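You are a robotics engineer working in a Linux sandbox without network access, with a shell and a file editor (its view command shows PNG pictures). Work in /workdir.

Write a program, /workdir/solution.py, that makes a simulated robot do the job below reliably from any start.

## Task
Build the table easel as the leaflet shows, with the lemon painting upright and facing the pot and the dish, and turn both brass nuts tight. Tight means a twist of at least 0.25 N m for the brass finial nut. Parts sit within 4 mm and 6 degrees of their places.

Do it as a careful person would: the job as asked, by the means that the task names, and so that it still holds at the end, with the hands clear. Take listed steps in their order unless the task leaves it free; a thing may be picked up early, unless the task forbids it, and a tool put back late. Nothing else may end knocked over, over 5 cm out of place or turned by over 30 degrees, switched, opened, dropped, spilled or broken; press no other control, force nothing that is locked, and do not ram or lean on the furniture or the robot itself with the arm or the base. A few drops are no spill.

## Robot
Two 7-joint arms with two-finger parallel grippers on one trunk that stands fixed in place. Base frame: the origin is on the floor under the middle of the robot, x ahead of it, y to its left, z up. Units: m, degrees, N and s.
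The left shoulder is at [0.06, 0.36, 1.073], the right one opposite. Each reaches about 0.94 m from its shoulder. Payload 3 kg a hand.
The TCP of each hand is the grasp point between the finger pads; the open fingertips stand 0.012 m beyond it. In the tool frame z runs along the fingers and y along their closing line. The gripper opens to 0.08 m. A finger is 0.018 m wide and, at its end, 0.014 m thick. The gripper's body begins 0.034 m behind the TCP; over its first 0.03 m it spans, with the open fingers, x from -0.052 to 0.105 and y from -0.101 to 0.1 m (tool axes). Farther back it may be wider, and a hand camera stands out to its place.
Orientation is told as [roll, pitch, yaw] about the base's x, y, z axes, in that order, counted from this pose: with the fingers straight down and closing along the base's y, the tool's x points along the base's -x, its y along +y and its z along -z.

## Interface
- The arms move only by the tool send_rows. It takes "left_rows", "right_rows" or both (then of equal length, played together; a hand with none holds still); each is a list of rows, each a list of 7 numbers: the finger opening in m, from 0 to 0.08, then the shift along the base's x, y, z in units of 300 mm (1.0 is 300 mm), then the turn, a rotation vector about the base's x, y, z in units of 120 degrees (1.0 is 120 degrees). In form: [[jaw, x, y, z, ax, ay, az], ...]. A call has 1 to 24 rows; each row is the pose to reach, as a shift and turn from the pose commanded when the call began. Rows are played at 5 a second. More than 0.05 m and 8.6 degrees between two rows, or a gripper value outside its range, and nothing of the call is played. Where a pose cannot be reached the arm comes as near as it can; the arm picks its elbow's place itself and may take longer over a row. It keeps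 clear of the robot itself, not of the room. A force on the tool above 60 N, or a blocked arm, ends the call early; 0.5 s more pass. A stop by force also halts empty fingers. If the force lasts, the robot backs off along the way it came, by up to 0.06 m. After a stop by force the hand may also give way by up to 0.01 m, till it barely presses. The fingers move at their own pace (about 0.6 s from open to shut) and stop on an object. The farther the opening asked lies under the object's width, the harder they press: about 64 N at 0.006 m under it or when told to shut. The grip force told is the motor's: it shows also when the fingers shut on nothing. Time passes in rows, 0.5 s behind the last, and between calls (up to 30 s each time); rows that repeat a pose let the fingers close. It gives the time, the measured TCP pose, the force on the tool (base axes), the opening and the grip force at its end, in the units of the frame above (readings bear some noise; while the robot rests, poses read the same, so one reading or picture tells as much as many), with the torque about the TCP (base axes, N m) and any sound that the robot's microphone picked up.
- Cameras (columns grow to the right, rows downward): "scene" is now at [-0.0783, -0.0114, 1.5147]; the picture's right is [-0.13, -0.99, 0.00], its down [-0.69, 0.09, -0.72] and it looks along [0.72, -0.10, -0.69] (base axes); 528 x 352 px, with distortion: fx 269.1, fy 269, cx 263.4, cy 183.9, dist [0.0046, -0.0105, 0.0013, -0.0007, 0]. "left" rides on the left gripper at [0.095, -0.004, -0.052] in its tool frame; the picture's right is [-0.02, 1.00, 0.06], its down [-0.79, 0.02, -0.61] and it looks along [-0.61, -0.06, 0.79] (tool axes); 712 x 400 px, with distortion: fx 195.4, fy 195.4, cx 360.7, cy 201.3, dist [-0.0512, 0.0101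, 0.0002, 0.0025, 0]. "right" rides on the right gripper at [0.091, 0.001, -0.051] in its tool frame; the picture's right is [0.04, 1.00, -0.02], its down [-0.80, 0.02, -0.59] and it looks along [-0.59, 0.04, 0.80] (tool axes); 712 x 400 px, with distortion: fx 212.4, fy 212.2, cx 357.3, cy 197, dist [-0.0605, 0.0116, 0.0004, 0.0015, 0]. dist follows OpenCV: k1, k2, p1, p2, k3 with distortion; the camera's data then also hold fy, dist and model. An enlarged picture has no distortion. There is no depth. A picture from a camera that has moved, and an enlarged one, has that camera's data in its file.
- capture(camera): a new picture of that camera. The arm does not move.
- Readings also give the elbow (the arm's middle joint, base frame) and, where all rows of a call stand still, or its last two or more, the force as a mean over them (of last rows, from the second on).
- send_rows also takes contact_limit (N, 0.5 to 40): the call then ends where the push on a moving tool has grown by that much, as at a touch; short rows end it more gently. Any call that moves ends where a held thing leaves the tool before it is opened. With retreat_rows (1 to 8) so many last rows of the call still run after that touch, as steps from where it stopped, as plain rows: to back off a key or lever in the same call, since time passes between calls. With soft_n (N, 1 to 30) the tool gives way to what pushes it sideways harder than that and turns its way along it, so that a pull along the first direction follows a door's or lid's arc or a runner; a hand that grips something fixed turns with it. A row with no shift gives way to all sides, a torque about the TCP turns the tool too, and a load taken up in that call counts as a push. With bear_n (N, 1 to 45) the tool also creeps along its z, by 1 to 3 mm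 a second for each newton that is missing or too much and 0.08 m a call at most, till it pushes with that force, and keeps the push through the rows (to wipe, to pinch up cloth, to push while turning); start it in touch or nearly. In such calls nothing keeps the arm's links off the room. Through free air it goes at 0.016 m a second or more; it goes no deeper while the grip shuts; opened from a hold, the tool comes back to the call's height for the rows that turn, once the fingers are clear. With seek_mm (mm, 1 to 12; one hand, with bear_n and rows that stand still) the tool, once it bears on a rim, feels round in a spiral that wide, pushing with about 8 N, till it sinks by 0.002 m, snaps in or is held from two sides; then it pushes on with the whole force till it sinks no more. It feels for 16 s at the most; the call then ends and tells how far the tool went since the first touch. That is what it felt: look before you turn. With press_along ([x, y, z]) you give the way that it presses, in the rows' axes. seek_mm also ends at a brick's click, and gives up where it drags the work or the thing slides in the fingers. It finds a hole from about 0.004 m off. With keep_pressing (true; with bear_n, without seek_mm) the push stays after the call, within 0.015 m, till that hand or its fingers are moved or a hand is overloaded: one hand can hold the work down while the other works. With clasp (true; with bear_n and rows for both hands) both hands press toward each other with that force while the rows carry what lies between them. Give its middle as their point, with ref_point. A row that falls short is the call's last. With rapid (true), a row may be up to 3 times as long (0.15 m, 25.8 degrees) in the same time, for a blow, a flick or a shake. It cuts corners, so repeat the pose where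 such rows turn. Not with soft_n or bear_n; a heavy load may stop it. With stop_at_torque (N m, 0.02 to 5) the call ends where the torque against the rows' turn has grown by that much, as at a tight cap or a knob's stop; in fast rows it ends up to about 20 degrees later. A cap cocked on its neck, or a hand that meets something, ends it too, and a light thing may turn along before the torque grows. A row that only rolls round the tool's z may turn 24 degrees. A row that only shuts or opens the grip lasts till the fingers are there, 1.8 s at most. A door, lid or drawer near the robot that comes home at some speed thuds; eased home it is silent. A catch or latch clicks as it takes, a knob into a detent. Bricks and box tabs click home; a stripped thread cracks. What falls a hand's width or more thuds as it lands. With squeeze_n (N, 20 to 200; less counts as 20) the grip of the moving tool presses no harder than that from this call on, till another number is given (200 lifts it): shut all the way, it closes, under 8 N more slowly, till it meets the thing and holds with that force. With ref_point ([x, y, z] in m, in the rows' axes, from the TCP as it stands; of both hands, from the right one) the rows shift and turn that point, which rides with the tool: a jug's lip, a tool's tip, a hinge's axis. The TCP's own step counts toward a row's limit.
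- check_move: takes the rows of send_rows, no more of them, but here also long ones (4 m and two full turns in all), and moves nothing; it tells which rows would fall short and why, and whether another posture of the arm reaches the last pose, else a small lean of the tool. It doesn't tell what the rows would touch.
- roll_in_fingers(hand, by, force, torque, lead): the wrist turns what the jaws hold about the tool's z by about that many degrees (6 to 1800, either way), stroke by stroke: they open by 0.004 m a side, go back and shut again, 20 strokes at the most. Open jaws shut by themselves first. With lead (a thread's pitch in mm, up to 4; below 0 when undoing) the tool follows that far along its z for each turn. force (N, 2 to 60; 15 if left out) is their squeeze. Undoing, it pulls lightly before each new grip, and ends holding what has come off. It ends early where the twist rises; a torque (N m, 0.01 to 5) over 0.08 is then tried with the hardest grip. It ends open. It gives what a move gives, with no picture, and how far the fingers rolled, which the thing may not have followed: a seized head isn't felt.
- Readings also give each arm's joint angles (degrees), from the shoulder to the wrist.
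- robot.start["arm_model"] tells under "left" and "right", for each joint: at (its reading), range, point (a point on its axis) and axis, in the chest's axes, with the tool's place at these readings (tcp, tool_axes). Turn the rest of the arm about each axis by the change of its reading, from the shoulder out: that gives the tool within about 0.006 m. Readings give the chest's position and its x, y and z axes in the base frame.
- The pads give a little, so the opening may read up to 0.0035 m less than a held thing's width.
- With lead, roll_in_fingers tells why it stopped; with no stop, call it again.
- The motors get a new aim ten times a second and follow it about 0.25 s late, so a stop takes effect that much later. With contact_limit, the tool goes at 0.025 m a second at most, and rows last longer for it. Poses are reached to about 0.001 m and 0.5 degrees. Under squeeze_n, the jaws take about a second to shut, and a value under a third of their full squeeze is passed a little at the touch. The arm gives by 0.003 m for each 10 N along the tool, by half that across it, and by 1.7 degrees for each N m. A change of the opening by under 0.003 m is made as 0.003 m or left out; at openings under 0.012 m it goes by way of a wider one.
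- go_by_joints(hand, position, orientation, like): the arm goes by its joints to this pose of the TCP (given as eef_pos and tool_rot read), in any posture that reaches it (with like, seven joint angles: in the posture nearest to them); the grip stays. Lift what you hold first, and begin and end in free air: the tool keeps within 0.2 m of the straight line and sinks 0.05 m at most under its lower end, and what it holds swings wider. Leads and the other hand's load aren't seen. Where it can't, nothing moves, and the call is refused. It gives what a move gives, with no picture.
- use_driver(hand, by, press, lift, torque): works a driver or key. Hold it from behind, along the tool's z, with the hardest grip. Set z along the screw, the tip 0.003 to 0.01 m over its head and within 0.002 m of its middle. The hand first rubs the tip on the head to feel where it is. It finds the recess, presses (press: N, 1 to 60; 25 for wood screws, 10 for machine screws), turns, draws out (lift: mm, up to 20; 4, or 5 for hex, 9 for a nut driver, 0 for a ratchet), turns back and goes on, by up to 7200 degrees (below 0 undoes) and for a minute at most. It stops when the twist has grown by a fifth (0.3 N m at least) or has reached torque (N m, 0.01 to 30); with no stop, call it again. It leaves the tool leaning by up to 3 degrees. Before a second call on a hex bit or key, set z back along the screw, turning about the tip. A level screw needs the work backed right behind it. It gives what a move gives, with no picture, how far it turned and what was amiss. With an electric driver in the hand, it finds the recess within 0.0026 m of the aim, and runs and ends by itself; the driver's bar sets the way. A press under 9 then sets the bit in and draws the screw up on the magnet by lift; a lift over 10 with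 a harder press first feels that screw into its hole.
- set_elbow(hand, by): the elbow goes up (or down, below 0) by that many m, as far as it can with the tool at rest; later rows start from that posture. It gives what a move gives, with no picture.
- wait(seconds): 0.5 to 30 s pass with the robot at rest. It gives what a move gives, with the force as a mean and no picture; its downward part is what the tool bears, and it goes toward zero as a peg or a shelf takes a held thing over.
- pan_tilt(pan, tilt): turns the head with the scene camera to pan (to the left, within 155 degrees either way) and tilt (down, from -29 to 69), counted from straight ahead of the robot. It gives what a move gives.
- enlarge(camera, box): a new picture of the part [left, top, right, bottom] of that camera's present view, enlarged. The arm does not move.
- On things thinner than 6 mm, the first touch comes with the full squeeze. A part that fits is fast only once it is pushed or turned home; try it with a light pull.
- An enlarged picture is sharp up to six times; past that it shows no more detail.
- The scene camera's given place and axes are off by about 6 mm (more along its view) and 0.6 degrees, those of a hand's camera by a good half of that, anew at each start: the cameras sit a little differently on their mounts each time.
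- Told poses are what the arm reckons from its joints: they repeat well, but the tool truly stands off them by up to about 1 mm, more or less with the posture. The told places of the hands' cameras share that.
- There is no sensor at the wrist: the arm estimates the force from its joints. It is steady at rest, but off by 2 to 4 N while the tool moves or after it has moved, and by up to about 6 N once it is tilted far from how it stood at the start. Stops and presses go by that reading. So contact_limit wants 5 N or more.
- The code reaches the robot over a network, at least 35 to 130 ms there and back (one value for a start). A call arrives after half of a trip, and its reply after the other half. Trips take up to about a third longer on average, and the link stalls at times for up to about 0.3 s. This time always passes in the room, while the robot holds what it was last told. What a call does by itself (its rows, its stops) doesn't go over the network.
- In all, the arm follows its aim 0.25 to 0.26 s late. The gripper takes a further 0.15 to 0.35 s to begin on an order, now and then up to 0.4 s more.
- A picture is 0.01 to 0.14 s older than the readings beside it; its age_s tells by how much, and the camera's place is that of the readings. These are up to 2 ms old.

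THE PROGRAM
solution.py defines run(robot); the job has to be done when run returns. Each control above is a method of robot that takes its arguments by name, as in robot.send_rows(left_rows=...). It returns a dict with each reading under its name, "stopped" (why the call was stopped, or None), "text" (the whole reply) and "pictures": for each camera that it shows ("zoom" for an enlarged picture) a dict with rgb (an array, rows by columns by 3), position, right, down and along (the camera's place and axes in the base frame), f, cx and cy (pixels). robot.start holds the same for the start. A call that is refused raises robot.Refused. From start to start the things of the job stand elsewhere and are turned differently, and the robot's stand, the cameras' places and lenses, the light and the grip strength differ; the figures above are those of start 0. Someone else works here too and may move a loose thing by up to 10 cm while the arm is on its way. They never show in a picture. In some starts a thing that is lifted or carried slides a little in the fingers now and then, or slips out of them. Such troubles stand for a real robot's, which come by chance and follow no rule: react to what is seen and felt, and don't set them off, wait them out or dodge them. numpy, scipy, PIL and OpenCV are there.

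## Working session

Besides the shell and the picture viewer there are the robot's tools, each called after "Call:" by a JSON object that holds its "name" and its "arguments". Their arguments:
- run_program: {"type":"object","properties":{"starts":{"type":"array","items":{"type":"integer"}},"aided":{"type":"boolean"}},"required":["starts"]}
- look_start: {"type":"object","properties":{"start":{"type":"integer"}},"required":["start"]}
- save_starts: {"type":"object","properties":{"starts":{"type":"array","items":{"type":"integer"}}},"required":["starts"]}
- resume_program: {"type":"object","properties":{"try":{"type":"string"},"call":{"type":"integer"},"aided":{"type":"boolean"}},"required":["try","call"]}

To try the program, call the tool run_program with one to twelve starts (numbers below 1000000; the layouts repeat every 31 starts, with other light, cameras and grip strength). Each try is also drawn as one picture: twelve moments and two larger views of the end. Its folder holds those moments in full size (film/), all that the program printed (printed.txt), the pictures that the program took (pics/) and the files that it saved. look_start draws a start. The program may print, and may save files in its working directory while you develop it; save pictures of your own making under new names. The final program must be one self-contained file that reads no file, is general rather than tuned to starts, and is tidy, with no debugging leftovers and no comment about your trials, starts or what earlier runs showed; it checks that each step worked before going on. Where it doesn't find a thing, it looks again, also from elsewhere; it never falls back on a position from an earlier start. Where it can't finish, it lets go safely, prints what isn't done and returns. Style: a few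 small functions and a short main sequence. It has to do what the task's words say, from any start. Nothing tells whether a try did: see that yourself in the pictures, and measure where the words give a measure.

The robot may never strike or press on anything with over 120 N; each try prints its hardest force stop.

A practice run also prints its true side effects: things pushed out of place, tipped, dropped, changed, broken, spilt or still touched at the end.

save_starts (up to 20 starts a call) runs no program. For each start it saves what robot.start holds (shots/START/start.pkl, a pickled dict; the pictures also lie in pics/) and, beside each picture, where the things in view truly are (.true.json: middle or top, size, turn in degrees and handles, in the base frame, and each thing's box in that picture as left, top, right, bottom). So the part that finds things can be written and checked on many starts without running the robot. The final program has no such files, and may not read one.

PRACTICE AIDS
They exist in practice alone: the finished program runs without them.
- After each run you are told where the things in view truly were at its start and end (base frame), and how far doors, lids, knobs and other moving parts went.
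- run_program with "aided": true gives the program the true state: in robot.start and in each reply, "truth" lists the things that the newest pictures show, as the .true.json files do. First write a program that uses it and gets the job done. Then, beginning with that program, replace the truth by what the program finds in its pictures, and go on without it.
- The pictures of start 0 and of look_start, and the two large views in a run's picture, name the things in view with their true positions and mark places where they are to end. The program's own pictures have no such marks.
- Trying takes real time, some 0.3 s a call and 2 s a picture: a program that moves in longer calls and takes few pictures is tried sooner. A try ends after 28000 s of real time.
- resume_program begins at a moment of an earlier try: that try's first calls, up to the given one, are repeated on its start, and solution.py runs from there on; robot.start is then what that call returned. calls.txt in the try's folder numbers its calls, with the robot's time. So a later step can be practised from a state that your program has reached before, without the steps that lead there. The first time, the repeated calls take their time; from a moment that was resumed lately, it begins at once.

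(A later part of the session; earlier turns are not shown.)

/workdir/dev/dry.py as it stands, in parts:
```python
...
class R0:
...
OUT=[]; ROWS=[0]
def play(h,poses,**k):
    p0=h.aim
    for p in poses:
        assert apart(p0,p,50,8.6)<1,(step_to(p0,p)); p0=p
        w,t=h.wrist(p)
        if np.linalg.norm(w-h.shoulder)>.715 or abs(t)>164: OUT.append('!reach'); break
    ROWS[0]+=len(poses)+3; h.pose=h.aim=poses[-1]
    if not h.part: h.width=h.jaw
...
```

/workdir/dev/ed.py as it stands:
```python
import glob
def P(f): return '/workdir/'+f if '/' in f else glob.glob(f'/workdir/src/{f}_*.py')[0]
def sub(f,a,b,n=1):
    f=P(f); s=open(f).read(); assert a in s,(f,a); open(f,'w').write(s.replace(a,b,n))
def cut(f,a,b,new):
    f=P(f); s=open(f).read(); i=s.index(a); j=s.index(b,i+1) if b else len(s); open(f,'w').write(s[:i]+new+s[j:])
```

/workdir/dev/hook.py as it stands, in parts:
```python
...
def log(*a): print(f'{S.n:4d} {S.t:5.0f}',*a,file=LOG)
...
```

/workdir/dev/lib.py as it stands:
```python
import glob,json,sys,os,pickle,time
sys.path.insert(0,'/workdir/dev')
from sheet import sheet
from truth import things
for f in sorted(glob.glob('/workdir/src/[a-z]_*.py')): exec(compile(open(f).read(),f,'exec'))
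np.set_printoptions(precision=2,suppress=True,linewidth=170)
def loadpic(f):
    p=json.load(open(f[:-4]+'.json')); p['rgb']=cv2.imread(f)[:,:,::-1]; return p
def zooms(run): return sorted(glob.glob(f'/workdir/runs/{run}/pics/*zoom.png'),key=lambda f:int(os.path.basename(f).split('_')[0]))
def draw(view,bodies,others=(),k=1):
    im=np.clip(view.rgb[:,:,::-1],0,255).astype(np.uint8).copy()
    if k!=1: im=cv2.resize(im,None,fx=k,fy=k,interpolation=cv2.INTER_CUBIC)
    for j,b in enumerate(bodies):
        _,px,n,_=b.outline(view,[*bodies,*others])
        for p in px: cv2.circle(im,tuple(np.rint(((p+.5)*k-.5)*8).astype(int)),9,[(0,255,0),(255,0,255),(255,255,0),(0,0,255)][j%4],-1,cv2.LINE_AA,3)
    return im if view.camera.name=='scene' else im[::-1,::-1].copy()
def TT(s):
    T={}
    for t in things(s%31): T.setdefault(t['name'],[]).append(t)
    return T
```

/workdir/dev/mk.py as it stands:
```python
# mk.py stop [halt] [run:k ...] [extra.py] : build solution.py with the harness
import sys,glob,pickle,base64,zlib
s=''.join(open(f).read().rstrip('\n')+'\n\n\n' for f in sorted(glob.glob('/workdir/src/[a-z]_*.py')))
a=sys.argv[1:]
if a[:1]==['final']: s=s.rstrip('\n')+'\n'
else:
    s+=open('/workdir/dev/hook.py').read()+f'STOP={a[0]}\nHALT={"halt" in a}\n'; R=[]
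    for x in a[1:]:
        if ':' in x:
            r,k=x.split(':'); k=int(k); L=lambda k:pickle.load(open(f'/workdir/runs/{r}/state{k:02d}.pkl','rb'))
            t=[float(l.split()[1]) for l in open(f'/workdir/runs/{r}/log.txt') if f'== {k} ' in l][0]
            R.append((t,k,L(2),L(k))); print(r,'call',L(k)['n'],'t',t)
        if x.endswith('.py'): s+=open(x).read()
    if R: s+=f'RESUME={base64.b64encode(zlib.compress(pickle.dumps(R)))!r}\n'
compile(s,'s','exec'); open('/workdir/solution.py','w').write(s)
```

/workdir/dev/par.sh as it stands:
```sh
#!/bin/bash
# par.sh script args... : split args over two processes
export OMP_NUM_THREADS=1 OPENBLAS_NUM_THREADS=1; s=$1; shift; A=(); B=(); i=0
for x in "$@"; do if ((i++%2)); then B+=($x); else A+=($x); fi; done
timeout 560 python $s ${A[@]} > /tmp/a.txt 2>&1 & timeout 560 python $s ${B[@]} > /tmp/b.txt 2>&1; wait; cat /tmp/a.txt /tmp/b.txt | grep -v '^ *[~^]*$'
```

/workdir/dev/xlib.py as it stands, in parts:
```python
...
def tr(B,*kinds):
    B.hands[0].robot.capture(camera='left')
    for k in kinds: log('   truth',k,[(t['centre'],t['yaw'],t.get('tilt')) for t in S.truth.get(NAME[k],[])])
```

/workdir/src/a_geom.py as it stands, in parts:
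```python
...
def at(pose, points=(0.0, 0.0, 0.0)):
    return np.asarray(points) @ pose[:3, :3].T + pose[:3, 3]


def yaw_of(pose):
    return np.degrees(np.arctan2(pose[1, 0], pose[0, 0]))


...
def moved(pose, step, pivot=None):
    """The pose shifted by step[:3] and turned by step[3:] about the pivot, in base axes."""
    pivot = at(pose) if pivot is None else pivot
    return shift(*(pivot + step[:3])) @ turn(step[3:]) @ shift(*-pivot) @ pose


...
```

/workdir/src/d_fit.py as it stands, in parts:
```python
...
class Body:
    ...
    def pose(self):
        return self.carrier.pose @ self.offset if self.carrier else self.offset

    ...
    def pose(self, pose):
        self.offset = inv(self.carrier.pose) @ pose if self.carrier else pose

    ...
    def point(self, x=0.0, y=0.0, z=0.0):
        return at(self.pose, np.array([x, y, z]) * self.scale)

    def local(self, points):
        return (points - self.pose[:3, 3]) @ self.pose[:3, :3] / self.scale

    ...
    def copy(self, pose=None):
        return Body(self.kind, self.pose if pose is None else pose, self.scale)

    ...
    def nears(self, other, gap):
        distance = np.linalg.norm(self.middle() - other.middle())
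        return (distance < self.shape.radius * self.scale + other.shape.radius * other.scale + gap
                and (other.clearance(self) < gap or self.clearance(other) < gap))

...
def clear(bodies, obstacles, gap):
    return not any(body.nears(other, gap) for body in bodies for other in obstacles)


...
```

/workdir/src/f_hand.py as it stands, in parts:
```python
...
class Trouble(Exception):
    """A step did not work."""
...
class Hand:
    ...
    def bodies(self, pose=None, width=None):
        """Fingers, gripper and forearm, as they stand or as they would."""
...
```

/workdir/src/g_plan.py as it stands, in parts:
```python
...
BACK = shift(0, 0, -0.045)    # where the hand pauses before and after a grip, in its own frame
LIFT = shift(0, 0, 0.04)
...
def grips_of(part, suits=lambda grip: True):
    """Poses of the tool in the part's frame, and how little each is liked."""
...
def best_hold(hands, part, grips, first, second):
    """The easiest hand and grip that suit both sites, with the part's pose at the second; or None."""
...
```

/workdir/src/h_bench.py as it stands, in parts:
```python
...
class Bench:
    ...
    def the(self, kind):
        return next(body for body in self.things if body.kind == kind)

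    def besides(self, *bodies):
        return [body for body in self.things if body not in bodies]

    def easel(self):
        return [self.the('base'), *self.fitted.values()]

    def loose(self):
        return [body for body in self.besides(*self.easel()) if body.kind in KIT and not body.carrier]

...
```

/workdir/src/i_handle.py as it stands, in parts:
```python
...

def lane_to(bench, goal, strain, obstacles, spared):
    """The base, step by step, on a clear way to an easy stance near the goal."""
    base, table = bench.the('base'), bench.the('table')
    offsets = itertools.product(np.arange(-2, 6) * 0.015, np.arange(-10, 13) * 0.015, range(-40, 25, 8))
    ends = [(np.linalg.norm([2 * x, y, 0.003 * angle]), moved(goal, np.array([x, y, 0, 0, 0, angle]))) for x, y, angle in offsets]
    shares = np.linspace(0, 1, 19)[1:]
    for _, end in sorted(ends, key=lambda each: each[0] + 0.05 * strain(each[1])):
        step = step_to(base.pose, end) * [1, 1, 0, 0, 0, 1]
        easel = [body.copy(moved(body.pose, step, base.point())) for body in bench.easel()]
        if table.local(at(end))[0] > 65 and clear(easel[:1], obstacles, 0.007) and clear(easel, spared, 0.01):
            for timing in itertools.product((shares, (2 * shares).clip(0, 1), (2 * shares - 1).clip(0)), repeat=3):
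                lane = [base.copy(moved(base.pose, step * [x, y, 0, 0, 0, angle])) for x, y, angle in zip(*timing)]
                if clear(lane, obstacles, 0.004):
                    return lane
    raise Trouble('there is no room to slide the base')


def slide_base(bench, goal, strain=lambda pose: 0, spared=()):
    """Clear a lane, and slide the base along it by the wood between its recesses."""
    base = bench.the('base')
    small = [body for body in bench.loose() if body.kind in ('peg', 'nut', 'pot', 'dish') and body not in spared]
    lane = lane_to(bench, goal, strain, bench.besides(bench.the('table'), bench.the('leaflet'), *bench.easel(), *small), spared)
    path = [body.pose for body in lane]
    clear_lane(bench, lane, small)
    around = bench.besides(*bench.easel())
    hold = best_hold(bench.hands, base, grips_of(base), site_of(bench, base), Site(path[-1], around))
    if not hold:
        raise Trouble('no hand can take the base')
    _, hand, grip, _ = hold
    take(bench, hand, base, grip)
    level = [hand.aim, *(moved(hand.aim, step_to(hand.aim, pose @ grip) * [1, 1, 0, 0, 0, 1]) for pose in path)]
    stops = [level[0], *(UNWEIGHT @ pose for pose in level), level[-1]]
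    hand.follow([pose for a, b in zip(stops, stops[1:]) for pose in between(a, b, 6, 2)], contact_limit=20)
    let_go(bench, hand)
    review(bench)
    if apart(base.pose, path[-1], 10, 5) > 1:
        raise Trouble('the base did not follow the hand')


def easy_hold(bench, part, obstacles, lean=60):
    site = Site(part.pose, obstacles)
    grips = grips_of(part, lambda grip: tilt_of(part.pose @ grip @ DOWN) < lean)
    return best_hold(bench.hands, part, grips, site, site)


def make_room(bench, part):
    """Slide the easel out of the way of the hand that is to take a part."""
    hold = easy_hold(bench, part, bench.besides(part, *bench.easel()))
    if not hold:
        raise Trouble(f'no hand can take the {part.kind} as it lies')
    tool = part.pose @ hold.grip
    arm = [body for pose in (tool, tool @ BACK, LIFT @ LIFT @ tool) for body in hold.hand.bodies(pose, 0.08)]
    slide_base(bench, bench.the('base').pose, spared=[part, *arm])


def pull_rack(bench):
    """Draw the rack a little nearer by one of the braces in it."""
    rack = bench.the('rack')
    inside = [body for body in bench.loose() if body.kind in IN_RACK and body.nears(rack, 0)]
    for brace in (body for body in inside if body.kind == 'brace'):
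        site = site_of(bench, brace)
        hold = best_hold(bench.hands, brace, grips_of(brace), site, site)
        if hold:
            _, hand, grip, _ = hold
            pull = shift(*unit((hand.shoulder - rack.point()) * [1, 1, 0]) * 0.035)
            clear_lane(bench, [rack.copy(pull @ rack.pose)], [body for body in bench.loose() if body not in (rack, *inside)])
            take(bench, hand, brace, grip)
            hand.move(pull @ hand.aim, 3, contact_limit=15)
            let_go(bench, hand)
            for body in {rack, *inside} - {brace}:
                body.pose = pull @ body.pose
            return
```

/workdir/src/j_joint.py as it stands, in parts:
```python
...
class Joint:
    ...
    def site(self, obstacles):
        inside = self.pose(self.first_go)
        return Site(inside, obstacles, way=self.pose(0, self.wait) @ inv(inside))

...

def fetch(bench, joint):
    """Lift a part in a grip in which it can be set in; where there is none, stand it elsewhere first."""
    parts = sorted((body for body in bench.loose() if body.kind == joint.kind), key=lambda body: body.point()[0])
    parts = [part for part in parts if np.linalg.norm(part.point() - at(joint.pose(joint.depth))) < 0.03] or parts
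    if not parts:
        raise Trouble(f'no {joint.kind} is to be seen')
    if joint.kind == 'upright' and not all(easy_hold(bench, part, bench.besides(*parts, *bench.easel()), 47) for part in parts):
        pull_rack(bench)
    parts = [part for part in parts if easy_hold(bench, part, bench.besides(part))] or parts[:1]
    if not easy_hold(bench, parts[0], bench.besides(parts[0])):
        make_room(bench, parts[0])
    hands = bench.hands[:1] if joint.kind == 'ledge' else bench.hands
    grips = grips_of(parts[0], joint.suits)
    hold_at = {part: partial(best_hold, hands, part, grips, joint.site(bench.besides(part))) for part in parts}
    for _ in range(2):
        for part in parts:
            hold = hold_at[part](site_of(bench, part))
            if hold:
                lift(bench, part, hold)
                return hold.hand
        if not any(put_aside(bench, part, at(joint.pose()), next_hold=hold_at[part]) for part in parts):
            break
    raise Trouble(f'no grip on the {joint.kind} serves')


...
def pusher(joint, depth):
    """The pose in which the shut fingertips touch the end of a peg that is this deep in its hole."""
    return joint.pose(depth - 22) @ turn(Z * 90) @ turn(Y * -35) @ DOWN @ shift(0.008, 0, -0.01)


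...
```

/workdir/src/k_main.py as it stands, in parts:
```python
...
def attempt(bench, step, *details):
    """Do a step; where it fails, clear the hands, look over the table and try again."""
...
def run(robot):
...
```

```bash
cd /workdir/dev && cat > d3.py <<'E'
import dry
from dry import *
f0=lib.fetch
def fetch(b,j):
    try: return f0(b,j)
    except Trouble:
        parts=[p for p in b.loose() if p.kind==j.kind]; part=parts[0]
        print([(x.kind,x.point()[:2].round(2),round(yaw_of(x.pose))) for x in b.things])
        grips=grips_of(part,j.suits)
        for ex in [None,*b.things]:
            seat=j.site(b.besides(part,ex)); h=best_hold(b.hands,part,grips,seat,seat)
            if h or not ex: print(ex and ex.kind,h and h.cost)
        print([easy_hold(b,p,b.besides(p)) is not None for p in parts])
        raise
lib.fetch=fetch
for s in map(int,sys.argv[1:]):
    dry.S=s; print(s)
    try: lib.run(R0(st))
    except StopIteration: pass
E
./par.sh d3.py 16 | cut -c1-1330
```

```text
16
[('table', array([ 0.51, -0.44]), 0), ('base', array([ 0.64, -0.04]), -103), ('upright', array([ 0.65, -0.11]), -103), ('upright', array([0.68, 0.03]), -103), ('brace', array([ 0.68, -0.12]), -103), ('brace', array([0.71, 0.02]), -103), ('peg', array([ 0.62, -0.26]), 120), ('peg', array([ 0.56, -0.32]), -6), ('ledge', array([0.78, 0.08]), -8), ('painting', array([0.63, 0.18]), 68), ('clamp', array([0.84, 0.13]), -15), ('rail', array([0.79, 0.22]), 8), ('pot', array([ 0.65, -0.34]), -15), ('dish', array([ 0.56, -0.22]), 0), ('nut', array([ 0.88, -0.34]), -105), ('nut', array([ 0.58, -0.36]), -107), ('rack', array([ 0.78, -0.32]), -99), ('stand', array([0.63, 0.18]), 68), ('leaflet', array([0.94, 0.16]), -90)]
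None None
upright 0.1552017180922293
painting 3.0632519696467715
[True, True]
```

```bash
cd /workdir/dev && python - <<'E'
from ed import *
sub('i','def lane_to(bench, goal, strain, obstacles, spared):','def lane_to(bench, goal, strain, obstacles, riders, spared):')
sub('i','''on a clear way to an easy stance near the goal."""''','''on a clear way to an easy stance near the goal, its riders off what is to be spared."""''')
sub('i','''        easel = [body.copy(moved(body.pose, step, base.point())) for body in bench.easel()]
        if table.local(at(end))[0] > 65 and clear(easel[:1], obstacles, 0.007) and clear(easel, spared, 0.01):
''','''        there = [body.copy(moved(body.pose, step, base.point())) for body in (base, *riders)]
        if table.local(at(end))[0] > 65 and clear(there[:1], obstacles, 0.007) and clear(there[1:], spared, 0.01):
''')
sub('i','strain=lambda pose: 0, spared=()):','strain=lambda pose: 0, riders=(), spared=()):')
sub('i','''    lane = lane_to(bench, goal, strain, bench.besides(bench.the('table'), bench.the('leaflet'), *bench.easel(), *small), spared)
''','''    fixed = bench.besides(bench.the('table'), bench.the('leaflet'), *bench.easel(), *small)
    lane = lane_to(bench, goal, strain, fixed, riders, spared)
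''')
cut('i','def make_room','def pull_rack','''def room_for(hand, tool, jaw=0.08):
    """The room that an arm takes as it comes to a pose and leaves it."""
    return [body for pose in (tool, tool @ BACK, LIFT @ LIFT @ tool) for body in hand.bodies(pose, jaw)]


def make_room(bench, part):
    """Slide the easel out of the way of the hand that is to take a part."""
    hold = easy_hold(bench, part, bench.besides(part, *bench.easel()))
    if not hold:
        raise Trouble(f'no hand can take the {part.kind} as it lies')
    slide_base(bench, bench.the('base').pose, riders=bench.easel(), spared=[part, *room_for(hold.hand, part.pose @ hold.grip)])


''')
sub('j','''def fetch(bench, joint):''','''def free_seat(bench, joint, holder):
    """Where something would be in the hand's way at a part's place, slide the easel away from it."""
    others = [body for body in bench.loose() if body.kind != joint.kind]
    fixed = [bench.the('table'), *bench.easel()]
    now, at_best = (holder(seat, seat) for seat in (joint.site(fixed + others), joint.site(fixed)))
    if at_best:
        pushing = room_for(at_best.hand, pusher(joint, joint.depth), 0) if joint.kind == 'peg' else []
        if not now or not clear(pushing, others, 0.003):
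            riders = pushing + room_for(at_best.hand, at_best.pose @ at_best.grip, 0.04)
            slide_base(bench, bench.the('base').pose, riders=riders, spared=others)


def fetch(bench, joint):''')
sub('j','''    parts = [part for part in parts if easy_hold(bench, part, bench.besides(part))] or parts[:1]
    if not easy_hold(bench, parts[0], bench.besides(parts[0])):
        make_room(bench, parts[0])
    hands = bench.hands[:1] if joint.kind == 'ledge' else bench.hands
    grips = grips_of(parts[0], joint.suits)
''','''    hands, grips = bench.hands[:1] if joint.kind == 'ledge' else bench.hands, grips_of(parts[0], joint.suits)
    free_seat(bench, joint, partial(best_hold, hands, parts[0], grips))
    parts = [part for part in parts if easy_hold(bench, part, bench.besides(part))] or parts[:1]
    if not easy_hold(bench, parts[0], bench.besides(parts[0])):
        make_room(bench, parts[0])
''')
sub('dev/dry.py','''    ROWS[0]+=len(poses)+3;''','''    if CHECK:
        hit={f'!{a.kind[:2]}-{o.kind}' for p in [*poses[::3],poses[-1]] for a in h.bodies(p,h.width)[2:] for o in B.besides(h.part) if not(h.part and o.carrier is h.part) and a.nears(o,0.001)}
        OUT.extend(x for x in hit if x not in OUT[-3:])
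    ROWS[0]+=len(poses)+3;''')
sub('dev/dry.py','OUT=[];','CHECK=True; OUT=[];')
E
./par.sh dry.py 16 8 | cut -c1-500; python mk.py 99; (nohup ./par.sh dry.py $(seq 0 15) > /tmp/dry1.txt 2>&1;  nohup ./par.sh dry.py $(seq 16 30) > /tmp/dry2.txt 2>&1) > /dev/null 2>&1 &
```

```text
16 56s 327 Rpe0 Rdi0 Lba5 [0.62 -0.05 -143] Rup0 Rup0 Rbr5 Rbr25 Rbr10 Rbr20 !fo-upright Lba0 [0.64 -0.04 -103] Lba0 FAIL fit ('peg', -1) no grip on the peg serves
8 26s 791 Rnu0 Lba0 [0.62 -0.05 -143] Rup0 Rup0 Rbr20 Rbr25 Lba0 [0.64 -0.02 -103] Lpe35 Rup5 !gr-upright Rpe0 Lpe35 Rup10 !gr-upright Lba0 Lle0 Rle52 Lpa0 Lcl10 Lra10 Rnu0 Rnu0 Lba0 [0.74 -0.04 -88] Rdi20 Rpo0
```

```bash
cd /workdir/dev && sed -i 's/print(ex and ex.kind,h and h.cost)/print(ex and ex.kind,h and (round(h.cost,2),h.hand.name,h.grip[:3,3]*1e3,coordinates(h.hand,h.pose@h.grip)))/' d3.py && timeout 500 python d3.py 16 | cut -c1-700 | head -8
```

```text
16
[('table', array([ 0.51, -0.44]), 0), ('base', array([ 0.64, -0.05]), -103), ('upright', array([ 0.65, -0.12]), -103), ('upright', array([0.68, 0.01]), -103), ('brace', array([ 0.68, -0.13]), -103), ('brace', array([0.71, 0.01]), -103), ('peg', array([ 0.62, -0.26]), 120), ('peg', array([ 0.56, -0.32]), -6), ('ledge', array([0.78, 0.08]), -8), ('painting', array([0.63, 0.18]), 68), ('clamp', array([0.84, 0.13]), -15), ('rail', array([0.79, 0.22]), 8), ('pot', array([ 0.65, -0.34]), -15), ('dish', array([ 0.56, -0.22]), 0), ('nut', array([ 0.88, -0.34]), -105), ('nut', array([ 0.58, -0.36]), -107), ('rack', array([ 0.78, -0.32]), -99), ('stand', array([0.63, 0.18]), 68), ('leaflet', array([0.
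None None
upright (np.float64(0.16), 'left', array([  0.  , -14.  ,   9.33]), array([  0.64,   0.02,   0.81, -13.  ,   0.  ,  -0.  ,   0.  ]))
painting (np.float64(3.06), 'right', array([  0.  , -14.  ,   9.33]), array([  0.64,   0.02,   0.81, -13.  ,  -7.87, -34.1 ,   0.  ]))
[True, True]
```

Call:
{"name": "run_program", "arguments": {"starts": [124,125,126,127,128,129,130,131], "aided": true}}

```text
start 124: the program ran to its end; ended at 948 s after 453 calls; force stops 0; side effects: the hand isn't clear of easel post; picture: runs/036_start124/film.png
truly, at the start (base frame, m): easel base middle [0.781, -0.079, 0.754], turned -114.0 degrees; easel upright middle [0.887, -0.3, 0.848], turned 57.0 degrees; easel brace middle [0.841, -0.27, 0.784], turned -123.0 degrees; ledge peg middle [0.591, -0.129, 0.745], turned -94.0 degrees; easel upright middle [0.858, -0.344, 0.848], turned 57.0 degrees; easel brace middle [0.812, -0.314, 0.784], turned -123.0 degrees; ledge peg middle [0.537, -0.359, 0.745], turned -154.0 degrees; easel ledge middle [0.815, 0.162, 0.749], turned -16.0 degrees; lemon painting middle [0.662, 0.169, 0.787], turned 48.0 degrees; dark clamp bar middle [0.797, 0.069, 0.749], turned -32.0 degrees; easel head rail middle [0.781, 0.276, 0.748], turned -20.0 degrees; blue water pot middle [0.702, -0.323, 0.76], turned 7.0 degrees; white paint dish middle [0.76, -0.418, 0.75], turned -19.0 degrees; brass finial nut middle [0.699, -0.442, 0.748], turned -61.0 degrees; brass finial nut middle [0.657, -0.199, 0.748], turned -44.0 degrees; slotted block middle [0.662, 0.169, 0.751], turned -132.0 degrees
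truly, at the end (base frame, m): easel base middle [0.652, -0.027, 0.754], turned -104.0 degrees; easel upright middle [0.658, -0.101, 0.848], turned -103.0 degrees; easel brace middle [0.691, -0.108, 0.78], turned -104.0 degrees; ledge peg middle [0.653, -0.099, 0.815], turned -103.0 degrees; easel upright middle [0.691, 0.036, 0.848], turned 76.0 degrees; easel brace middle [0.724, 0.028, 0.78], turned -104.0 degrees; ledge peg middle [0.655, 0.042, 0.775], turned 63.0 degrees; easel ledge middle [0.815, 0.162, 0.749], turned -16.0 degrees; lemon painting middle [0.662, 0.169, 0.787], turned 48.0 degrees; dark clamp bar middle [0.797, 0.069, 0.749], turned -32.0 degrees; easel head rail middle [0.781, 0.276, 0.748], turned -20.0 degrees; blue water pot middle [0.702, -0.323, 0.76], turned 7.0 degrees; white paint dish middle [0.76, -0.418, 0.75], turned -19.0 degrees; brass finial nut middle [0.699, -0.442, 0.748], turned -61.0 degrees; brass finial nut middle [0.542, -0.219, 0.748], turned -44.0 degrees; slotted block middle [0.662, 0.169, 0.751], turned -132.0 degrees
Stopped: left hand: stopped in row 2 (left hand): the arm was blocked (forearm on something outside); the commanded pose is now the measured one. Not done: ledge, painting, clamp, rail, nut, nut, dish, pot

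start 125: the program ran to its end; ended at 790 s after 396 calls; force stops 1, the hardest at 60 N; side effects: none; picture: runs/036_start125/film.png
truly, at the start (base frame, m): easel base middle [0.741, 0.011, 0.752], turned -101.0 degrees; easel upright middle [0.803, -0.167, 0.849], turned 107.0 degrees; easel brace middle [0.75, -0.183, 0.782], turned -73.0 degrees; ledge peg middle [0.63, -0.239, 0.743], turned 161.0 degrees; easel upright middle [0.819, -0.219, 0.849], turned 107.0 degrees; easel brace middle [0.765, -0.235, 0.782], turned -73.0 degrees; ledge peg middle [0.583, -0.199, 0.743], turned -75.0 degrees; easel ledge middle [0.803, 0.219, 0.747], turned 170.0 degrees; lemon painting middle [0.605, 0.224, 0.785], turned 94.0 degrees; dark clamp bar middle [0.796, 0.145, 0.746], turned 163.0 degrees; easel head rail middle [0.764, 0.339, 0.745], turned -4.0 degrees; blue water pot middle [0.687, -0.327, 0.758], turned -9.0 degrees; white paint dish middle [0.887, -0.286, 0.748], turned 3.0 degrees; brass finial nut middle [0.599, -0.078, 0.745], turned -107.0 degrees; brass finial nut middle [0.69, -0.377, 0.745], turned -88.0 degrees; slotted block middle [0.605, 0.224, 0.749], turned -86.0 degrees
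truly, at the end (base frame, m): easel base middle [0.641, -0.012, 0.752], turned -101.0 degrees; easel upright middle [0.679, 0.054, 0.849], turned 169.0 degrees; easel brace middle [0.713, 0.048, 0.778], turned -101.0 degrees; ledge peg middle [0.63, -0.239, 0.743], turned 161.0 degrees; easel upright middle [0.651, -0.087, 0.849], turned 169.0 degrees; easel brace middle [0.684, -0.094, 0.778], turned -101.0 degrees; ledge peg middle [0.647, 0.058, 0.768], turned -96.0 degrees; easel ledge middle [0.803, 0.219, 0.747], turned 170.0 degrees; lemon painting middle [0.605, 0.224, 0.785], turned 94.0 degrees; dark clamp bar middle [0.796, 0.145, 0.746], turned 163.0 degrees; easel head rail middle [0.764, 0.339, 0.745], turned -4.0 degrees; blue water pot middle [0.687, -0.327, 0.758], turned -9.0 degrees; white paint dish middle [0.887, -0.286, 0.748], turned 3.0 degrees; brass finial nut middle [0.567, -0.262, 0.745], turned -91.0 degrees; brass finial nut middle [0.69, -0.377, 0.745], turned -88.0 degrees; slotted block middle [0.605, 0.224, 0.749], turned -86.0 degrees
Stopped: the peg does not sit in its place. Not done: peg, peg, ledge, painting, clamp, rail, nut, nut, dish, pot

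start 126: the program ran to its end; ended at 1417 s after 700 calls; force stops 0; side effects: none; picture: runs/036_start126/film.png
truly, at the start (base frame, m): easel base middle [0.701, 0.014, 0.745], turned -89.0 degrees; easel upright middle [0.892, -0.192, 0.839], turned 78.0 degrees; easel brace middle [0.839, -0.18, 0.775], turned -102.0 degrees; ledge peg middle [0.736, -0.352, 0.737], turned -38.0 degrees; easel upright middle [0.881, -0.243, 0.839], turned 78.0 degrees; easel brace middle [0.828, -0.231, 0.775], turned 77.0 degrees; ledge peg middle [0.669, -0.127, 0.737], turned 172.0 degrees; easel ledge middle [0.798, 0.253, 0.74], turned -7.0 degrees; lemon painting middle [0.592, 0.24, 0.778], turned 79.0 degrees; dark clamp bar middle [0.77, 0.156, 0.74], turned -8.0 degrees; easel head rail middle [0.745, 0.35, 0.739], turned -19.0 degrees; blue water pot middle [0.646, -0.292, 0.752], turned 15.0 degrees; white paint dish middle [0.723, -0.234, 0.741], turned -41.0 degrees; brass finial nut middle [0.563, -0.194, 0.739], turned -99.0 degrees; brass finial nut middle [0.653, -0.209, 0.739], turned -114.0 degrees; slotted block middle [0.592, 0.24, 0.742], turned -101.0 degrees
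truly, at the end (base frame, m): easel base middle [0.747, 0.068, 0.745], turned 34.0 degrees; easel upright middle [0.792, 0.127, 0.839], turned 34.0 degrees; easel brace middle [0.773, 0.155, 0.771], turned 34.0 degrees; ledge peg middle [0.679, 0.044, 0.806], turned 32.0 degrees; easel upright middle [0.676, 0.049, 0.839], turned 32.0 degrees; easel brace middle [0.657, 0.076, 0.771], turned 34.0 degrees; ledge peg middle [0.795, 0.122, 0.806], turned 34.0 degrees; easel ledge middle [0.734, 0.088, 0.817], turned 34.0 degrees; lemon painting middle [0.734, 0.087, 0.855], turned 34.0 degrees; dark clamp bar middle [0.734, 0.087, 0.899], turned -147.0 degrees; easel head rail middle [0.734, 0.088, 0.927], turned 34.0 degrees; blue water pot middle [0.646, -0.292, 0.752], turned 15.0 degrees; white paint dish middle [0.723, -0.234, 0.741], turned -41.0 degrees; brass finial nut middle [0.676, 0.049, 0.939], turned 22.0 degrees; brass finial nut middle [0.653, -0.209, 0.739], turned -114.0 degrees; slotted block middle [0.613, 0.28, 0.742], turned -96.0 degrees
Stopped: the nut does not sit in its place. Not done: nut, nut, dish, pot

start 127: the program ran to its end; ended at 1764 s after 941 calls; force stops 0; side effects: none; picture: runs/036_start127/film.png
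truly, at the start (base frame, m): easel base middle [0.726, 0.083, 0.757], turned -75.0 degrees; easel upright middle [0.877, -0.062, 0.851], turned 109.0 degrees; easel brace middle [0.826, -0.079, 0.787], turned -71.0 degrees; ledge peg middle [0.638, -0.279, 0.749], turned -32.0 degrees; easel upright middle [0.894, -0.111, 0.851], turned 109.0 degrees; easel brace middle [0.843, -0.128, 0.787], turned -71.0 degrees; ledge peg middle [0.595, 0.024, 0.749], turned 143.0 degrees; easel ledge middle [0.762, 0.444, 0.753], turned 175.0 degrees; lemon painting middle [0.579, 0.29, 0.79], turned 127.0 degrees; dark clamp bar middle [0.751, 0.239, 0.752], turned -157.0 degrees; easel head rail middle [0.762, 0.319, 0.751], turned 4.0 degrees; blue water pot middle [0.742, -0.155, 0.764], turned 12.0 degrees; white paint dish middle [0.721, -0.238, 0.753], turned -31.0 degrees; brass finial nut middle [0.72, -0.106, 0.751], turned -117.0 degrees; brass finial nut middle [0.603, -0.152, 0.751], turned -69.0 degrees; slotted block middle [0.579, 0.29, 0.754], turned -53.0 degrees
truly, at the end (base frame, m): easel base middle [0.744, -0.017, 0.757], turned -53.0 degrees; easel upright middle [0.72, 0.052, 0.851], turned -53.0 degrees; easel brace middle [0.831, -0.038, 0.783], turned -53.0 degrees; ledge peg middle [0.801, -0.062, 0.818], turned -53.0 degrees; easel upright middle [0.805, -0.058, 0.851], turned -53.0 degrees; easel brace middle [0.747, 0.073, 0.783], turned -53.0 degrees; ledge peg middle [0.716, 0.049, 0.818], turned -53.0 degrees; easel ledge middle [0.763, -0.003, 0.829], turned 127.0 degrees; lemon painting middle [0.762, -0.002, 0.867], turned -53.0 degrees; dark clamp bar middle [0.763, -0.003, 0.91], turned 128.0 degrees; easel head rail middle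 [0.762, -0.003, 0.938], turned -52.0 degrees; blue water pot middle [0.727, -0.172, 0.764], turned 16.0 degrees; white paint dish middle [0.721, -0.238, 0.753], turned -31.0 degrees; brass finial nut middle [0.72, 0.052, 0.95], turned 9.0 degrees; brass finial nut middle [0.519, 0.38, 0.751], turned -10.0 degrees; slotted block middle [0.579, 0.29, 0.754], turned -53.0 degrees
Stopped: the nut does not go in. Not done: nut, nut, dish, pot

start 128: the program ran to its end; ended at 1275 s after 720 calls; force stops 0; side effects: none; picture: runs/036_start128/film.png
truly, at the start (base frame, m): easel base middle [0.773, -0.005, 0.753], turned -79.0 degrees; easel upright middle [0.774, -0.187, 0.85], turned 76.0 degrees; easel brace middle [0.719, -0.174, 0.783], turned -104.0 degrees; ledge peg middle [0.593, -0.322, 0.744], turned -153.0 degrees; easel upright middle [0.761, -0.24, 0.85], turned 76.0 degrees; easel brace middle [0.707, -0.226, 0.783], turned -104.0 degrees; ledge peg middle [0.569, -0.142, 0.744], turned -45.0 degrees; easel ledge middle [0.775, 0.137, 0.748], turned 9.0 degrees; lemon painting middle [0.631, 0.186, 0.786], turned 99.0 degrees; dark clamp bar middle [0.777, 0.218, 0.747], turned -9.0 degrees; easel head rail middle [0.74, 0.288, 0.746], turned -22.0 degrees; blue water pot middle [0.72, -0.366, 0.759], turned 29.0 degrees; white paint dish middle [0.675, -0.302, 0.749], turned -27.0 degrees; brass finial nut middle [0.628, -0.07, 0.746], turned -88.0 degrees; brass finial nut middle [0.829, -0.307, 0.746], turned -109.0 degrees; slotted block middle [0.631, 0.186, 0.75], turned -81.0 degrees
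truly, at the end (base frame, m): easel base middle [0.652, -0.021, 0.753], turned -103.0 degrees; easel upright middle [0.66, -0.097, 0.85], turned 78.0 degrees; easel brace middle [0.694, -0.104, 0.78], turned -103.0 degrees; ledge peg middle [0.686, 0.045, 0.815], turned -103.0 degrees; easel upright middle [0.691, 0.044, 0.85], turned 77.0 degrees; easel brace middle [0.725, 0.036, 0.78], turned -103.0 degrees; ledge peg middle [0.654, -0.095, 0.815], turned -103.0 degrees; easel ledge middle [0.675, -0.026, 0.827], turned -103.0 degrees; lemon painting middle [0.676, -0.026, 0.866], turned -103.0 degrees; dark clamp bar middle [0.675, -0.026, 0.911], turned -102.0 degrees; easel head rail middle [0.675, -0.027, 0.94], turned -102.0 degrees; blue water pot middle [0.72, -0.366, 0.759], turned 29.0 degrees; white paint dish middle [0.675, -0.302, 0.749], turned -27.0 degrees; brass finial nut middle [0.541, -0.401, 0.746], turned -141.0 degrees; brass finial nut middle [0.829, -0.307, 0.746], turned -109.0 degrees; parts block middle [0.734, -0.208, 0.755], turned -104.0 degrees
Stopped: right hand: out of reach. Not done: nut, nut, dish, pot

start 129: the program ran to its end; ended at 200 s after 108 calls; force stops 0; side effects: none; picture: runs/036_start129/film.png
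truly, at the start (base frame, m): easel base middle [0.675, 0.11, 0.75], turned -76.0 degrees; easel upright middle [0.777, -0.045, 0.846], turned 78.0 degrees; easel brace middle [0.722, -0.034, 0.781], turned -102.0 degrees; ledge peg middle [0.608, -0.041, 0.742], turned -111.0 degrees; easel upright middle [0.766, -0.098, 0.846], turned 78.0 degrees; easel brace middle [0.712, -0.087, 0.781], turned -102.0 degrees; ledge peg middle [0.646, -0.149, 0.742], turned 179.0 degrees; easel ledge middle [0.744, 0.367, 0.746], turned 9.0 degrees; lemon painting middle [0.576, 0.35, 0.784], turned 124.0 degrees; dark clamp bar middle [0.75, 0.278, 0.745], turned 12.0 degrees; easel head rail middle [0.751, 0.424, 0.744], turned 4.0 degrees; blue water pot middle [0.754, -0.166, 0.757], turned -7.0 degrees; white paint dish middle [0.752, -0.267, 0.747], turned 7.0 degrees; brass finial nut middle [0.612, -0.111, 0.744], turned -80.0 degrees; brass finial nut middle [0.684, -0.268, 0.744], turned -87.0 degrees; slotted block middle [0.576, 0.35, 0.748], turned -56.0 degrees
truly, at the end (base frame, m): easel base middle [0.603, 0.063, 0.75], turned -135.0 degrees; easel upright middle [0.776, -0.045, 0.846], turned 79.0 degrees; easel brace middle [0.722, -0.034, 0.781], turned -101.0 degrees; ledge peg middle [0.603, -0.236, 0.742], turned -30.0 degrees; easel upright middle [0.766, -0.098, 0.846], turned 79.0 degrees; easel brace middle [0.712, -0.087, 0.781], turned -101.0 degrees; ledge peg middle [0.646, -0.149, 0.742], turned 179.0 degrees; easel ledge middle [0.744, 0.367, 0.746], turned 9.0 degrees; lemon painting middle [0.576, 0.35, 0.784], turned 124.0 degrees; dark clamp bar middle [0.75, 0.278, 0.745], turned 12.0 degrees; easel head rail middle [0.751, 0.424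, 0.744], turned 4.0 degrees; blue water pot middle [0.754, -0.166, 0.757], turned -7.0 degrees; white paint dish middle [0.752, -0.267, 0.747], turned 7.0 degrees; brass finial nut middle [0.612, -0.111, 0.744], turned -80.0 degrees; brass finial nut middle [0.684, -0.268, 0.744], turned -87.0 degrees; slotted block middle [0.576, 0.35, 0.748], turned -56.0 degrees
Stopped: the base slipped out of the fingers. Not done: upright, upright, brace, brace, peg, peg, ledge, painting, clamp, rail, nut, nut, dish, pot

start 130: the program ran to its end; ended at 2050 s after 946 calls; force stops 0; side effects: none; picture: runs/036_start130/film.png
truly, at the start (base frame, m): easel base middle [0.782, 0.079, 0.76], turned -90.0 degrees; easel upright middle [0.854, -0.08, 0.856], turned 86.0 degrees; easel brace middle [0.799, -0.077, 0.79], turned -94.0 degrees; ledge peg middle [0.585, 0.035, 0.751], turned -104.0 degrees; easel upright middle [0.851, -0.134, 0.856], turned 86.0 degrees; easel brace middle [0.795, -0.13, 0.79], turned -94.0 degrees; ledge peg middle [0.62, -0.106, 0.751], turned -120.0 degrees; easel ledge middle [0.682, 0.255, 0.755], turned 3.0 degrees; lemon painting middle [0.598, 0.356, 0.793], turned 103.0 degrees; dark clamp bar middle [0.757, 0.336, 0.754], turned 19.0 degrees; easel head rail middle [0.78, 0.441, 0.753], turned 2.0 degrees; blue water pot middle [0.709, -0.232, 0.766], turned 23.0 degrees; white paint dish middle [0.715, -0.089, 0.756], turned 3.0 degrees; brass finial nut middle [0.843, -0.264, 0.753], turned -94.0 degrees; brass finial nut middle [0.644, -0.284, 0.753], turned -129.0 degrees; slotted block middle [0.598, 0.356, 0.757], turned -77.0 degrees
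truly, at the end (base frame, m): easel base middle [0.782, 0.078, 0.76], turned -91.0 degrees; easel upright middle [0.805, 0.006, 0.856], turned -92.0 degrees; easel brace middle [0.84, 0.005, 0.786], turned -91.0 degrees; ledge peg middle [0.802, 0.149, 0.822], turned -91.0 degrees; easel upright middle [0.807, 0.149, 0.856], turned -91.0 degrees; easel brace middle [0.842, 0.149, 0.786], turned -91.0 degrees; ledge peg middle [0.8, 0.006, 0.822], turned -92.0 degrees; easel ledge middle [0.806, 0.077, 0.833], turned 89.0 degrees; lemon painting middle [0.807, 0.078, 0.872], turned -91.0 degrees; dark clamp bar middle [0.806, 0.078, 0.917], turned -91.0 degrees; easel head rail middle [0.806, 0.077, 0.946], turned -91.0 degrees; blue water pot middle [0.726, 0.111, 0.785], turned -1.0 degrees; white paint dish middle [0.725, 0.05, 0.775], turned -26.0 degrees; brass finial nut middle [0.805, 0.006, 0.958], turned 154.0 degrees; brass finial nut middle [0.807, 0.149, 0.958], turned 84.0 degrees; slotted block middle [0.598, 0.356, 0.757], turned -77.0 degrees

start 131: the program ran to its end; ended at 679 s after 363 calls; force stops 0; side effects: none; picture: runs/036_start131/film.png
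truly, at the start (base frame, m): easel base middle [0.764, -0.025, 0.743], turned -72.0 degrees; easel upright middle [0.843, -0.191, 0.839], turned 76.0 degrees; easel brace middle [0.79, -0.177, 0.773], turned -104.0 degrees; ledge peg middle [0.594, -0.069, 0.735], turned -112.0 degrees; easel upright middle [0.83, -0.242, 0.839], turned 76.0 degrees; easel brace middle [0.777, -0.228, 0.773], turned -104.0 degrees; ledge peg middle [0.829, -0.343, 0.735], turned 31.0 degrees; easel ledge middle [0.798, 0.26, 0.738], turned 162.0 degrees; lemon painting middle [0.619, 0.205, 0.776], turned 88.0 degrees; dark clamp bar middle [0.815, 0.147, 0.738], turned -176.0 degrees; easel head rail middle [0.799, 0.339, 0.737], turned -26.0 degrees; blue water pot middle [0.677, -0.342, 0.75], turned -19.0 degrees; white paint dish middle [0.582, -0.15, 0.739], turned 20.0 degrees; brass finial nut middle [0.613, -0.206, 0.737], turned -56.0 degrees; brass finial nut middle [0.581, -0.359, 0.737], turned -122.0 degrees; slotted block middle [0.619, 0.205, 0.74], turned -92.0 degrees
truly, at the end (base frame, m): easel base middle [0.647, -0.022, 0.743], turned -102.0 degrees; easel upright middle [0.656, -0.096, 0.839], turned -102.0 degrees; easel brace middle [0.719, 0.035, 0.77], turned -102.0 degrees; ledge peg middle [0.68, 0.043, 0.805], turned -102.0 degrees; easel upright middle [0.686, 0.042, 0.839], turned 78.0 degrees; easel brace middle [0.689, -0.103, 0.77], turned -102.0 degrees; ledge peg middle [0.829, -0.343, 0.735], turned 31.0 degrees; easel ledge middle [0.798, 0.26, 0.738], turned 162.0 degrees; lemon painting middle [0.619, 0.205, 0.776], turned 88.0 degrees; dark clamp bar middle [0.815, 0.147, 0.738], turned -176.0 degrees; easel head rail middle [0.799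, 0.339, 0.737], turned -26.0 degrees; blue water pot middle [0.677, -0.342, 0.75], turned -19.0 degrees; white paint dish middle [0.579, -0.281, 0.739], turned 20.0 degrees; brass finial nut middle [0.68, -0.261, 0.737], turned -55.0 degrees; slotted block middle [0.619, 0.205, 0.74], turned -92.0 degrees; parts block middle [0.811, -0.21, 0.745], turned -103.0 degrees
Stopped: left hand: stopped in row 3 (left hand): the arm was blocked (forearm on something outside); the commanded pose is now the measured one. Not done: peg, ledge, painting, clamp, rail, nut, nut, dish, pot
```

```bash
cd /workdir/runs && cat > ../dev/tr.sh <<'E'
#!/bin/bash
# tr.sh NNN : troubles of a batch
for d in /workdir/runs/$1_*; do echo "## $(basename $d) $(tail -1 $d/log.txt | cut -c1-60)"; awk '/ == /{h=$4" "$5" "$6" "$7} /!!|review took/{s=$0; gsub(/; the commanded pose[^[]*/," ",s); gsub(/.run., |.attempt., |stopped in |TROUBLE |\x27/,"",s); gsub(/ +/," ",s); print (h!=p?"["h"]":"  ") substr(s,1,'${2:-170}'); p=h}' $d/log.txt; done
E
chmod +x ../dev/tr.sh; ../dev/tr.sh 036
```

```text
## 036_start124  453   948 END real 1226 cpu 50
[7 slide_base real 470] 235 444 review took 8 new [] missing []
[8 fit peg -1] 278 541 !! the peg is not where it should be [fit, sits, sight, measure]
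   278 541 !! the peg does not sit in its place [<module>, fit]
   285 557 review took 7 new [] missing []
   303 599 !! the peg is not where it should be [fit, sits, sight, measure]
   303 599 !! the peg does not sit in its place [<module>, fit]
   310 614 review took 7 new [] missing []
[9 fit peg 1] 336 673 review took 7 new [] missing []
   368 752 !! right hand: out of reach [push_home, let_go, move, follow]
   381 777 review took 7 new [] missing []
   398 817 !! the peg does not sit in its place [<module>, fit]
   405 833 review took 7 new [] missing []
   421 872 !! the peg does not sit in its place [<module>, fit]
   428 889 review took 7 new [] missing []
[10 fit ledge 0] 446 935 !! left hand: row 16 (left hand): the arm was blocked (forearm on something outside) [look_round, go_home, travel, follow]
   447 937 !! left hand: row 2 (left hand): the arm was blocked (forearm on something outside) [look_round, go_home, travel, follow]
   448 939 !! left hand: row 2 (left hand): the arm was blocked (forearm on something outside) [look_round, go_home, travel, follow]
   449 941 !! left hand: row 2 (left hand): the arm was blocked (forearm on something outside) [look_round, go_home, travel, follow]
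[11 free_hands real 1221] 450 943 !! left hand: row 2 (left hand): the arm was blocked (forearm on something outside) [look_round, go_home, travel, follow]
   451 945 !! left hand: row 2 (left hand): the arm was blocked (forearm on something outside) [look_round, go_home, travel, follow]
   452 946 !! left hand: row 2 (left hand): the arm was blocked (forearm on something outside) [look_round, go_home, travel, follow]
   453 948 !! left hand: row 2 (left hand): the arm was blocked (forearm on something outside) [look_round, go_home, travel, follow]
## 036_start125  396   790 END real 952 cpu 52
[2 slide_base real 87] 34 67 !! the nut slipped out of the fingers [set_down, travel, follow, play]
   51 88 review took 16 new [(nut, array([ 566.3, -263. , 739.8]), 0)] missing []
[6 fit brace 1] 193 344 !! the fingers missed the brace [put_aside, lift, take, shut_on]
[8 fit peg -1] 313 603 !! the peg is not where it should be [fit, sits, sight, measure]
   313 603 !! the peg does not sit in its place [<module>, fit]
   320 619 review took 7 new [] missing []
   338 660 !! the peg is not where it should be [fit, sits, sight, measure]
   338 660 !! the peg does not sit in its place [<module>, fit]
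   345 676 review took 7 new [] missing []
   363 716 !! the peg is not where it should be [fit, sits, sight, measure]
   363 716 !! the peg does not sit in its place [<module>, fit]
   370 732 review took 7 new [] missing []
   389 774 !! the peg is not where it should be [fit, sits, sight, measure]
   389 774 !! the peg does not sit in its place [<module>, fit]
[9 free_hands real 939] 396 790 review took 7 new [] missing []
## 036_start126  700  1417 END real 2113 cpu 82
[4 fit upright 1] 94 160 review took 9 new [] missing []
[5 fit brace -1] 130 212 review took 9 new [] missing []
[6 fit brace 1] 183 307 review took 17 new [] missing []
[7 slide_base real 439] 235 395 review took 17 new [] missing []
   252 426 review took 8 new [] missing []
[8 fit peg -1] 258 426 review took 6 new [] missing []
[9 fit peg 1] 308 532 review took 11 new [] missing []
[10 fit ledge 0] 367 651 review took 7 new [] missing []
[14 fit nut -1] 573 1165 !! the base is not where it should be [fit, sits, sight, measure]
   573 1165 !! the nut does not sit in its place [<module>, fit]
   589 1186 review took 16 new [] missing []
   610 1244 !! the base is not where it should be [fit, sits, sight, measure]
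   610 1244 !! the nut does not sit in its place [<module>, fit]
   626 1264 review took 16 new [] missing []
   643 1317 !! the nut does not sit in its place [<module>, fit]
   684 1397 !! the base is not where it should be [fit, sits, sight, measure]
   684 1397 !! the nut does not sit in its place [<module>, fit]
[15 free_hands real 2092] 700 1417 review took 16 new [] missing []
## 036_start127  941  1764 END real 2414 cpu 92
[2 slide_base real 89] 94 185 review took 17 new [(nut, array([549.4, 21.9, 745.1]), 0)] missing []
[9 fit peg 1] 332 644 review took 7 new [] missing []
[10 fit ledge 0] 391 760 review took 7 new [] missing []
   395 771 !! the fingers met something on their way to the ledge [fit, fetch, lift, take]
[14 fit nut -1] 568 1256 !! the fingers missed the nut [fit, screw_tight, tighten, shut_on]
   586 1281 review took 16 new [(rack, array([ 863.3, -160.2, 745.1]), 0), (pot, array([ 728. , -171.3, 745. ]), 0)] missing [nut]
   693 1431 !! the nut does not go in [fit, set_in]
   717 1468 review took 16 new [(nut, array([609.8, 277.2, 745.6]), 0)] missing []
   813 1589 !! the nut does not go in [fit, set_in]
   837 1626 review took 16 new [(nut, array([609.3, 276. , 745.4]), 0)] missing []
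   918 1727 !! the nut does not go in [fit, set_in]
[15 free_hands real 2369] 934 1751 review took 16 new [] missing []
## 036_start128  720  1275 END real 1611 cpu 64
[3 fit upright -1] 169 252 !! the upright does not go in [fit, set_in]
[8 fit peg -1] 397 642 !! the peg does not sit in its place [<module>, fit]
   404 658 review took 7 new [] missing []
[9 fit peg 1] 430 717 review took 7 new [] missing []
   472 810 !! right hand: out of reach [push_home, let_go, move, follow]
   485 835 review took 7 new [] missing []
[10 fit ledge 0] 508 890 review took 7 new [] missing []
[14 fit nut -1] 656 1149 !! right hand: out of reach [fit, set_in, travel, follow]
   674 1186 !! right hand: out of reach [fit, set_in, travel, follow]
   692 1223 !! right hand: out of reach [fit, set_in, travel, follow]
   710 1260 !! right hand: out of reach [fit, set_in, travel, follow]
## 036_start129  108   200 END real 245 cpu 30
[2 slide_base real 91] 47 96 !! the base slipped out of the fingers [slide_base, follow, play]
   61 125 !! the base slipped out of the fingers [slide_base, follow, play]
   73 150 !! the base slipped out of the fingers [slide_base, follow, play]
   83 159 review took 8 new [] missing []
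   89 176 !! the base slipped out of the fingers [slide_base, follow, play]
[3 free_hands real 220] 90 179 !! the base slipped out of the fingers [go_home, travel, follow, play]
   108 200 review took 16 new [] missing []
## 036_start130  946  2049 END real 2862 cpu 89
[2 slide_base real 94] 29 56 !! the dish is not where it should be [put_aside, lift, take, measure]
   44 75 review took 15 new [(dish, array([ 673.2, -133.4, 747. ]), 0)] missing []
[4 fit upright 1] 136 241 review took 9 new [] missing []
[9 fit peg 1] 312 599 review took 7 new [] missing []
   334 644 !! right hand: out of reach [set_in, line_up, follow, follow]
   376 732 !! right hand: out of reach [set_in, line_up, follow, follow]
[10 fit ledge 0] 484 963 review took 7 new [] missing []
   581 1087 !! the ledge does not go in [fit, set_in]
[11 fit painting 0] 660 1228 !! the painting does not sit in its place [<module>, fit]
## 036_start131  363   679 END real 804 cpu 61
[6 fit brace 1] 199 359 !! the fingers missed the brace [put_aside, lift, take, shut_on]
   210 382 !! the fingers missed the brace [put_aside, lift, take, shut_on]
   229 406 review took 16 new [(rack, array([ 812.8, -210.1, 731.1]), 0), (brace, array([ 784.1, -230.9, 759.9]), 0)] missing []
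[8 fit peg -1] 330 605 !! the peg does not sit in its place [<module>, fit]
   337 620 review took 7 new [] missing []
[9 fit peg 1] 356 667 !! left hand: row 24 (left hand): the arm was blocked (forearm on something outside) [look_round, go_home, travel, follow]
   357 668 !! left hand: row 3 (left hand): the arm was blocked (forearm on something outside) [look_round, go_home, travel, follow]
   358 670 !! left hand: row 3 (left hand): the arm was blocked (forearm on something outside) [look_round, go_home, travel, follow]
   359 672 !! left hand: row 3 (left hand): the arm was blocked (forearm on something outside) [look_round, go_home, travel, follow]
[10 free_hands real 799] 360 674 !! left hand: row 3 (left hand): the arm was blocked (forearm on something outside) [look_round, go_home, travel, follow]
   361 676 !! left hand: row 2 (left hand): the arm was blocked (forearm on something outside) [look_round, go_home, travel, follow]
   362 677 !! left hand: row 2 (left hand): the arm was blocked (forearm on something outside) [look_round, go_home, travel, follow]
   363 679 !! left hand: row 2 (left hand): the arm was blocked (forearm on something outside) [look_round, go_home, travel, follow]
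```

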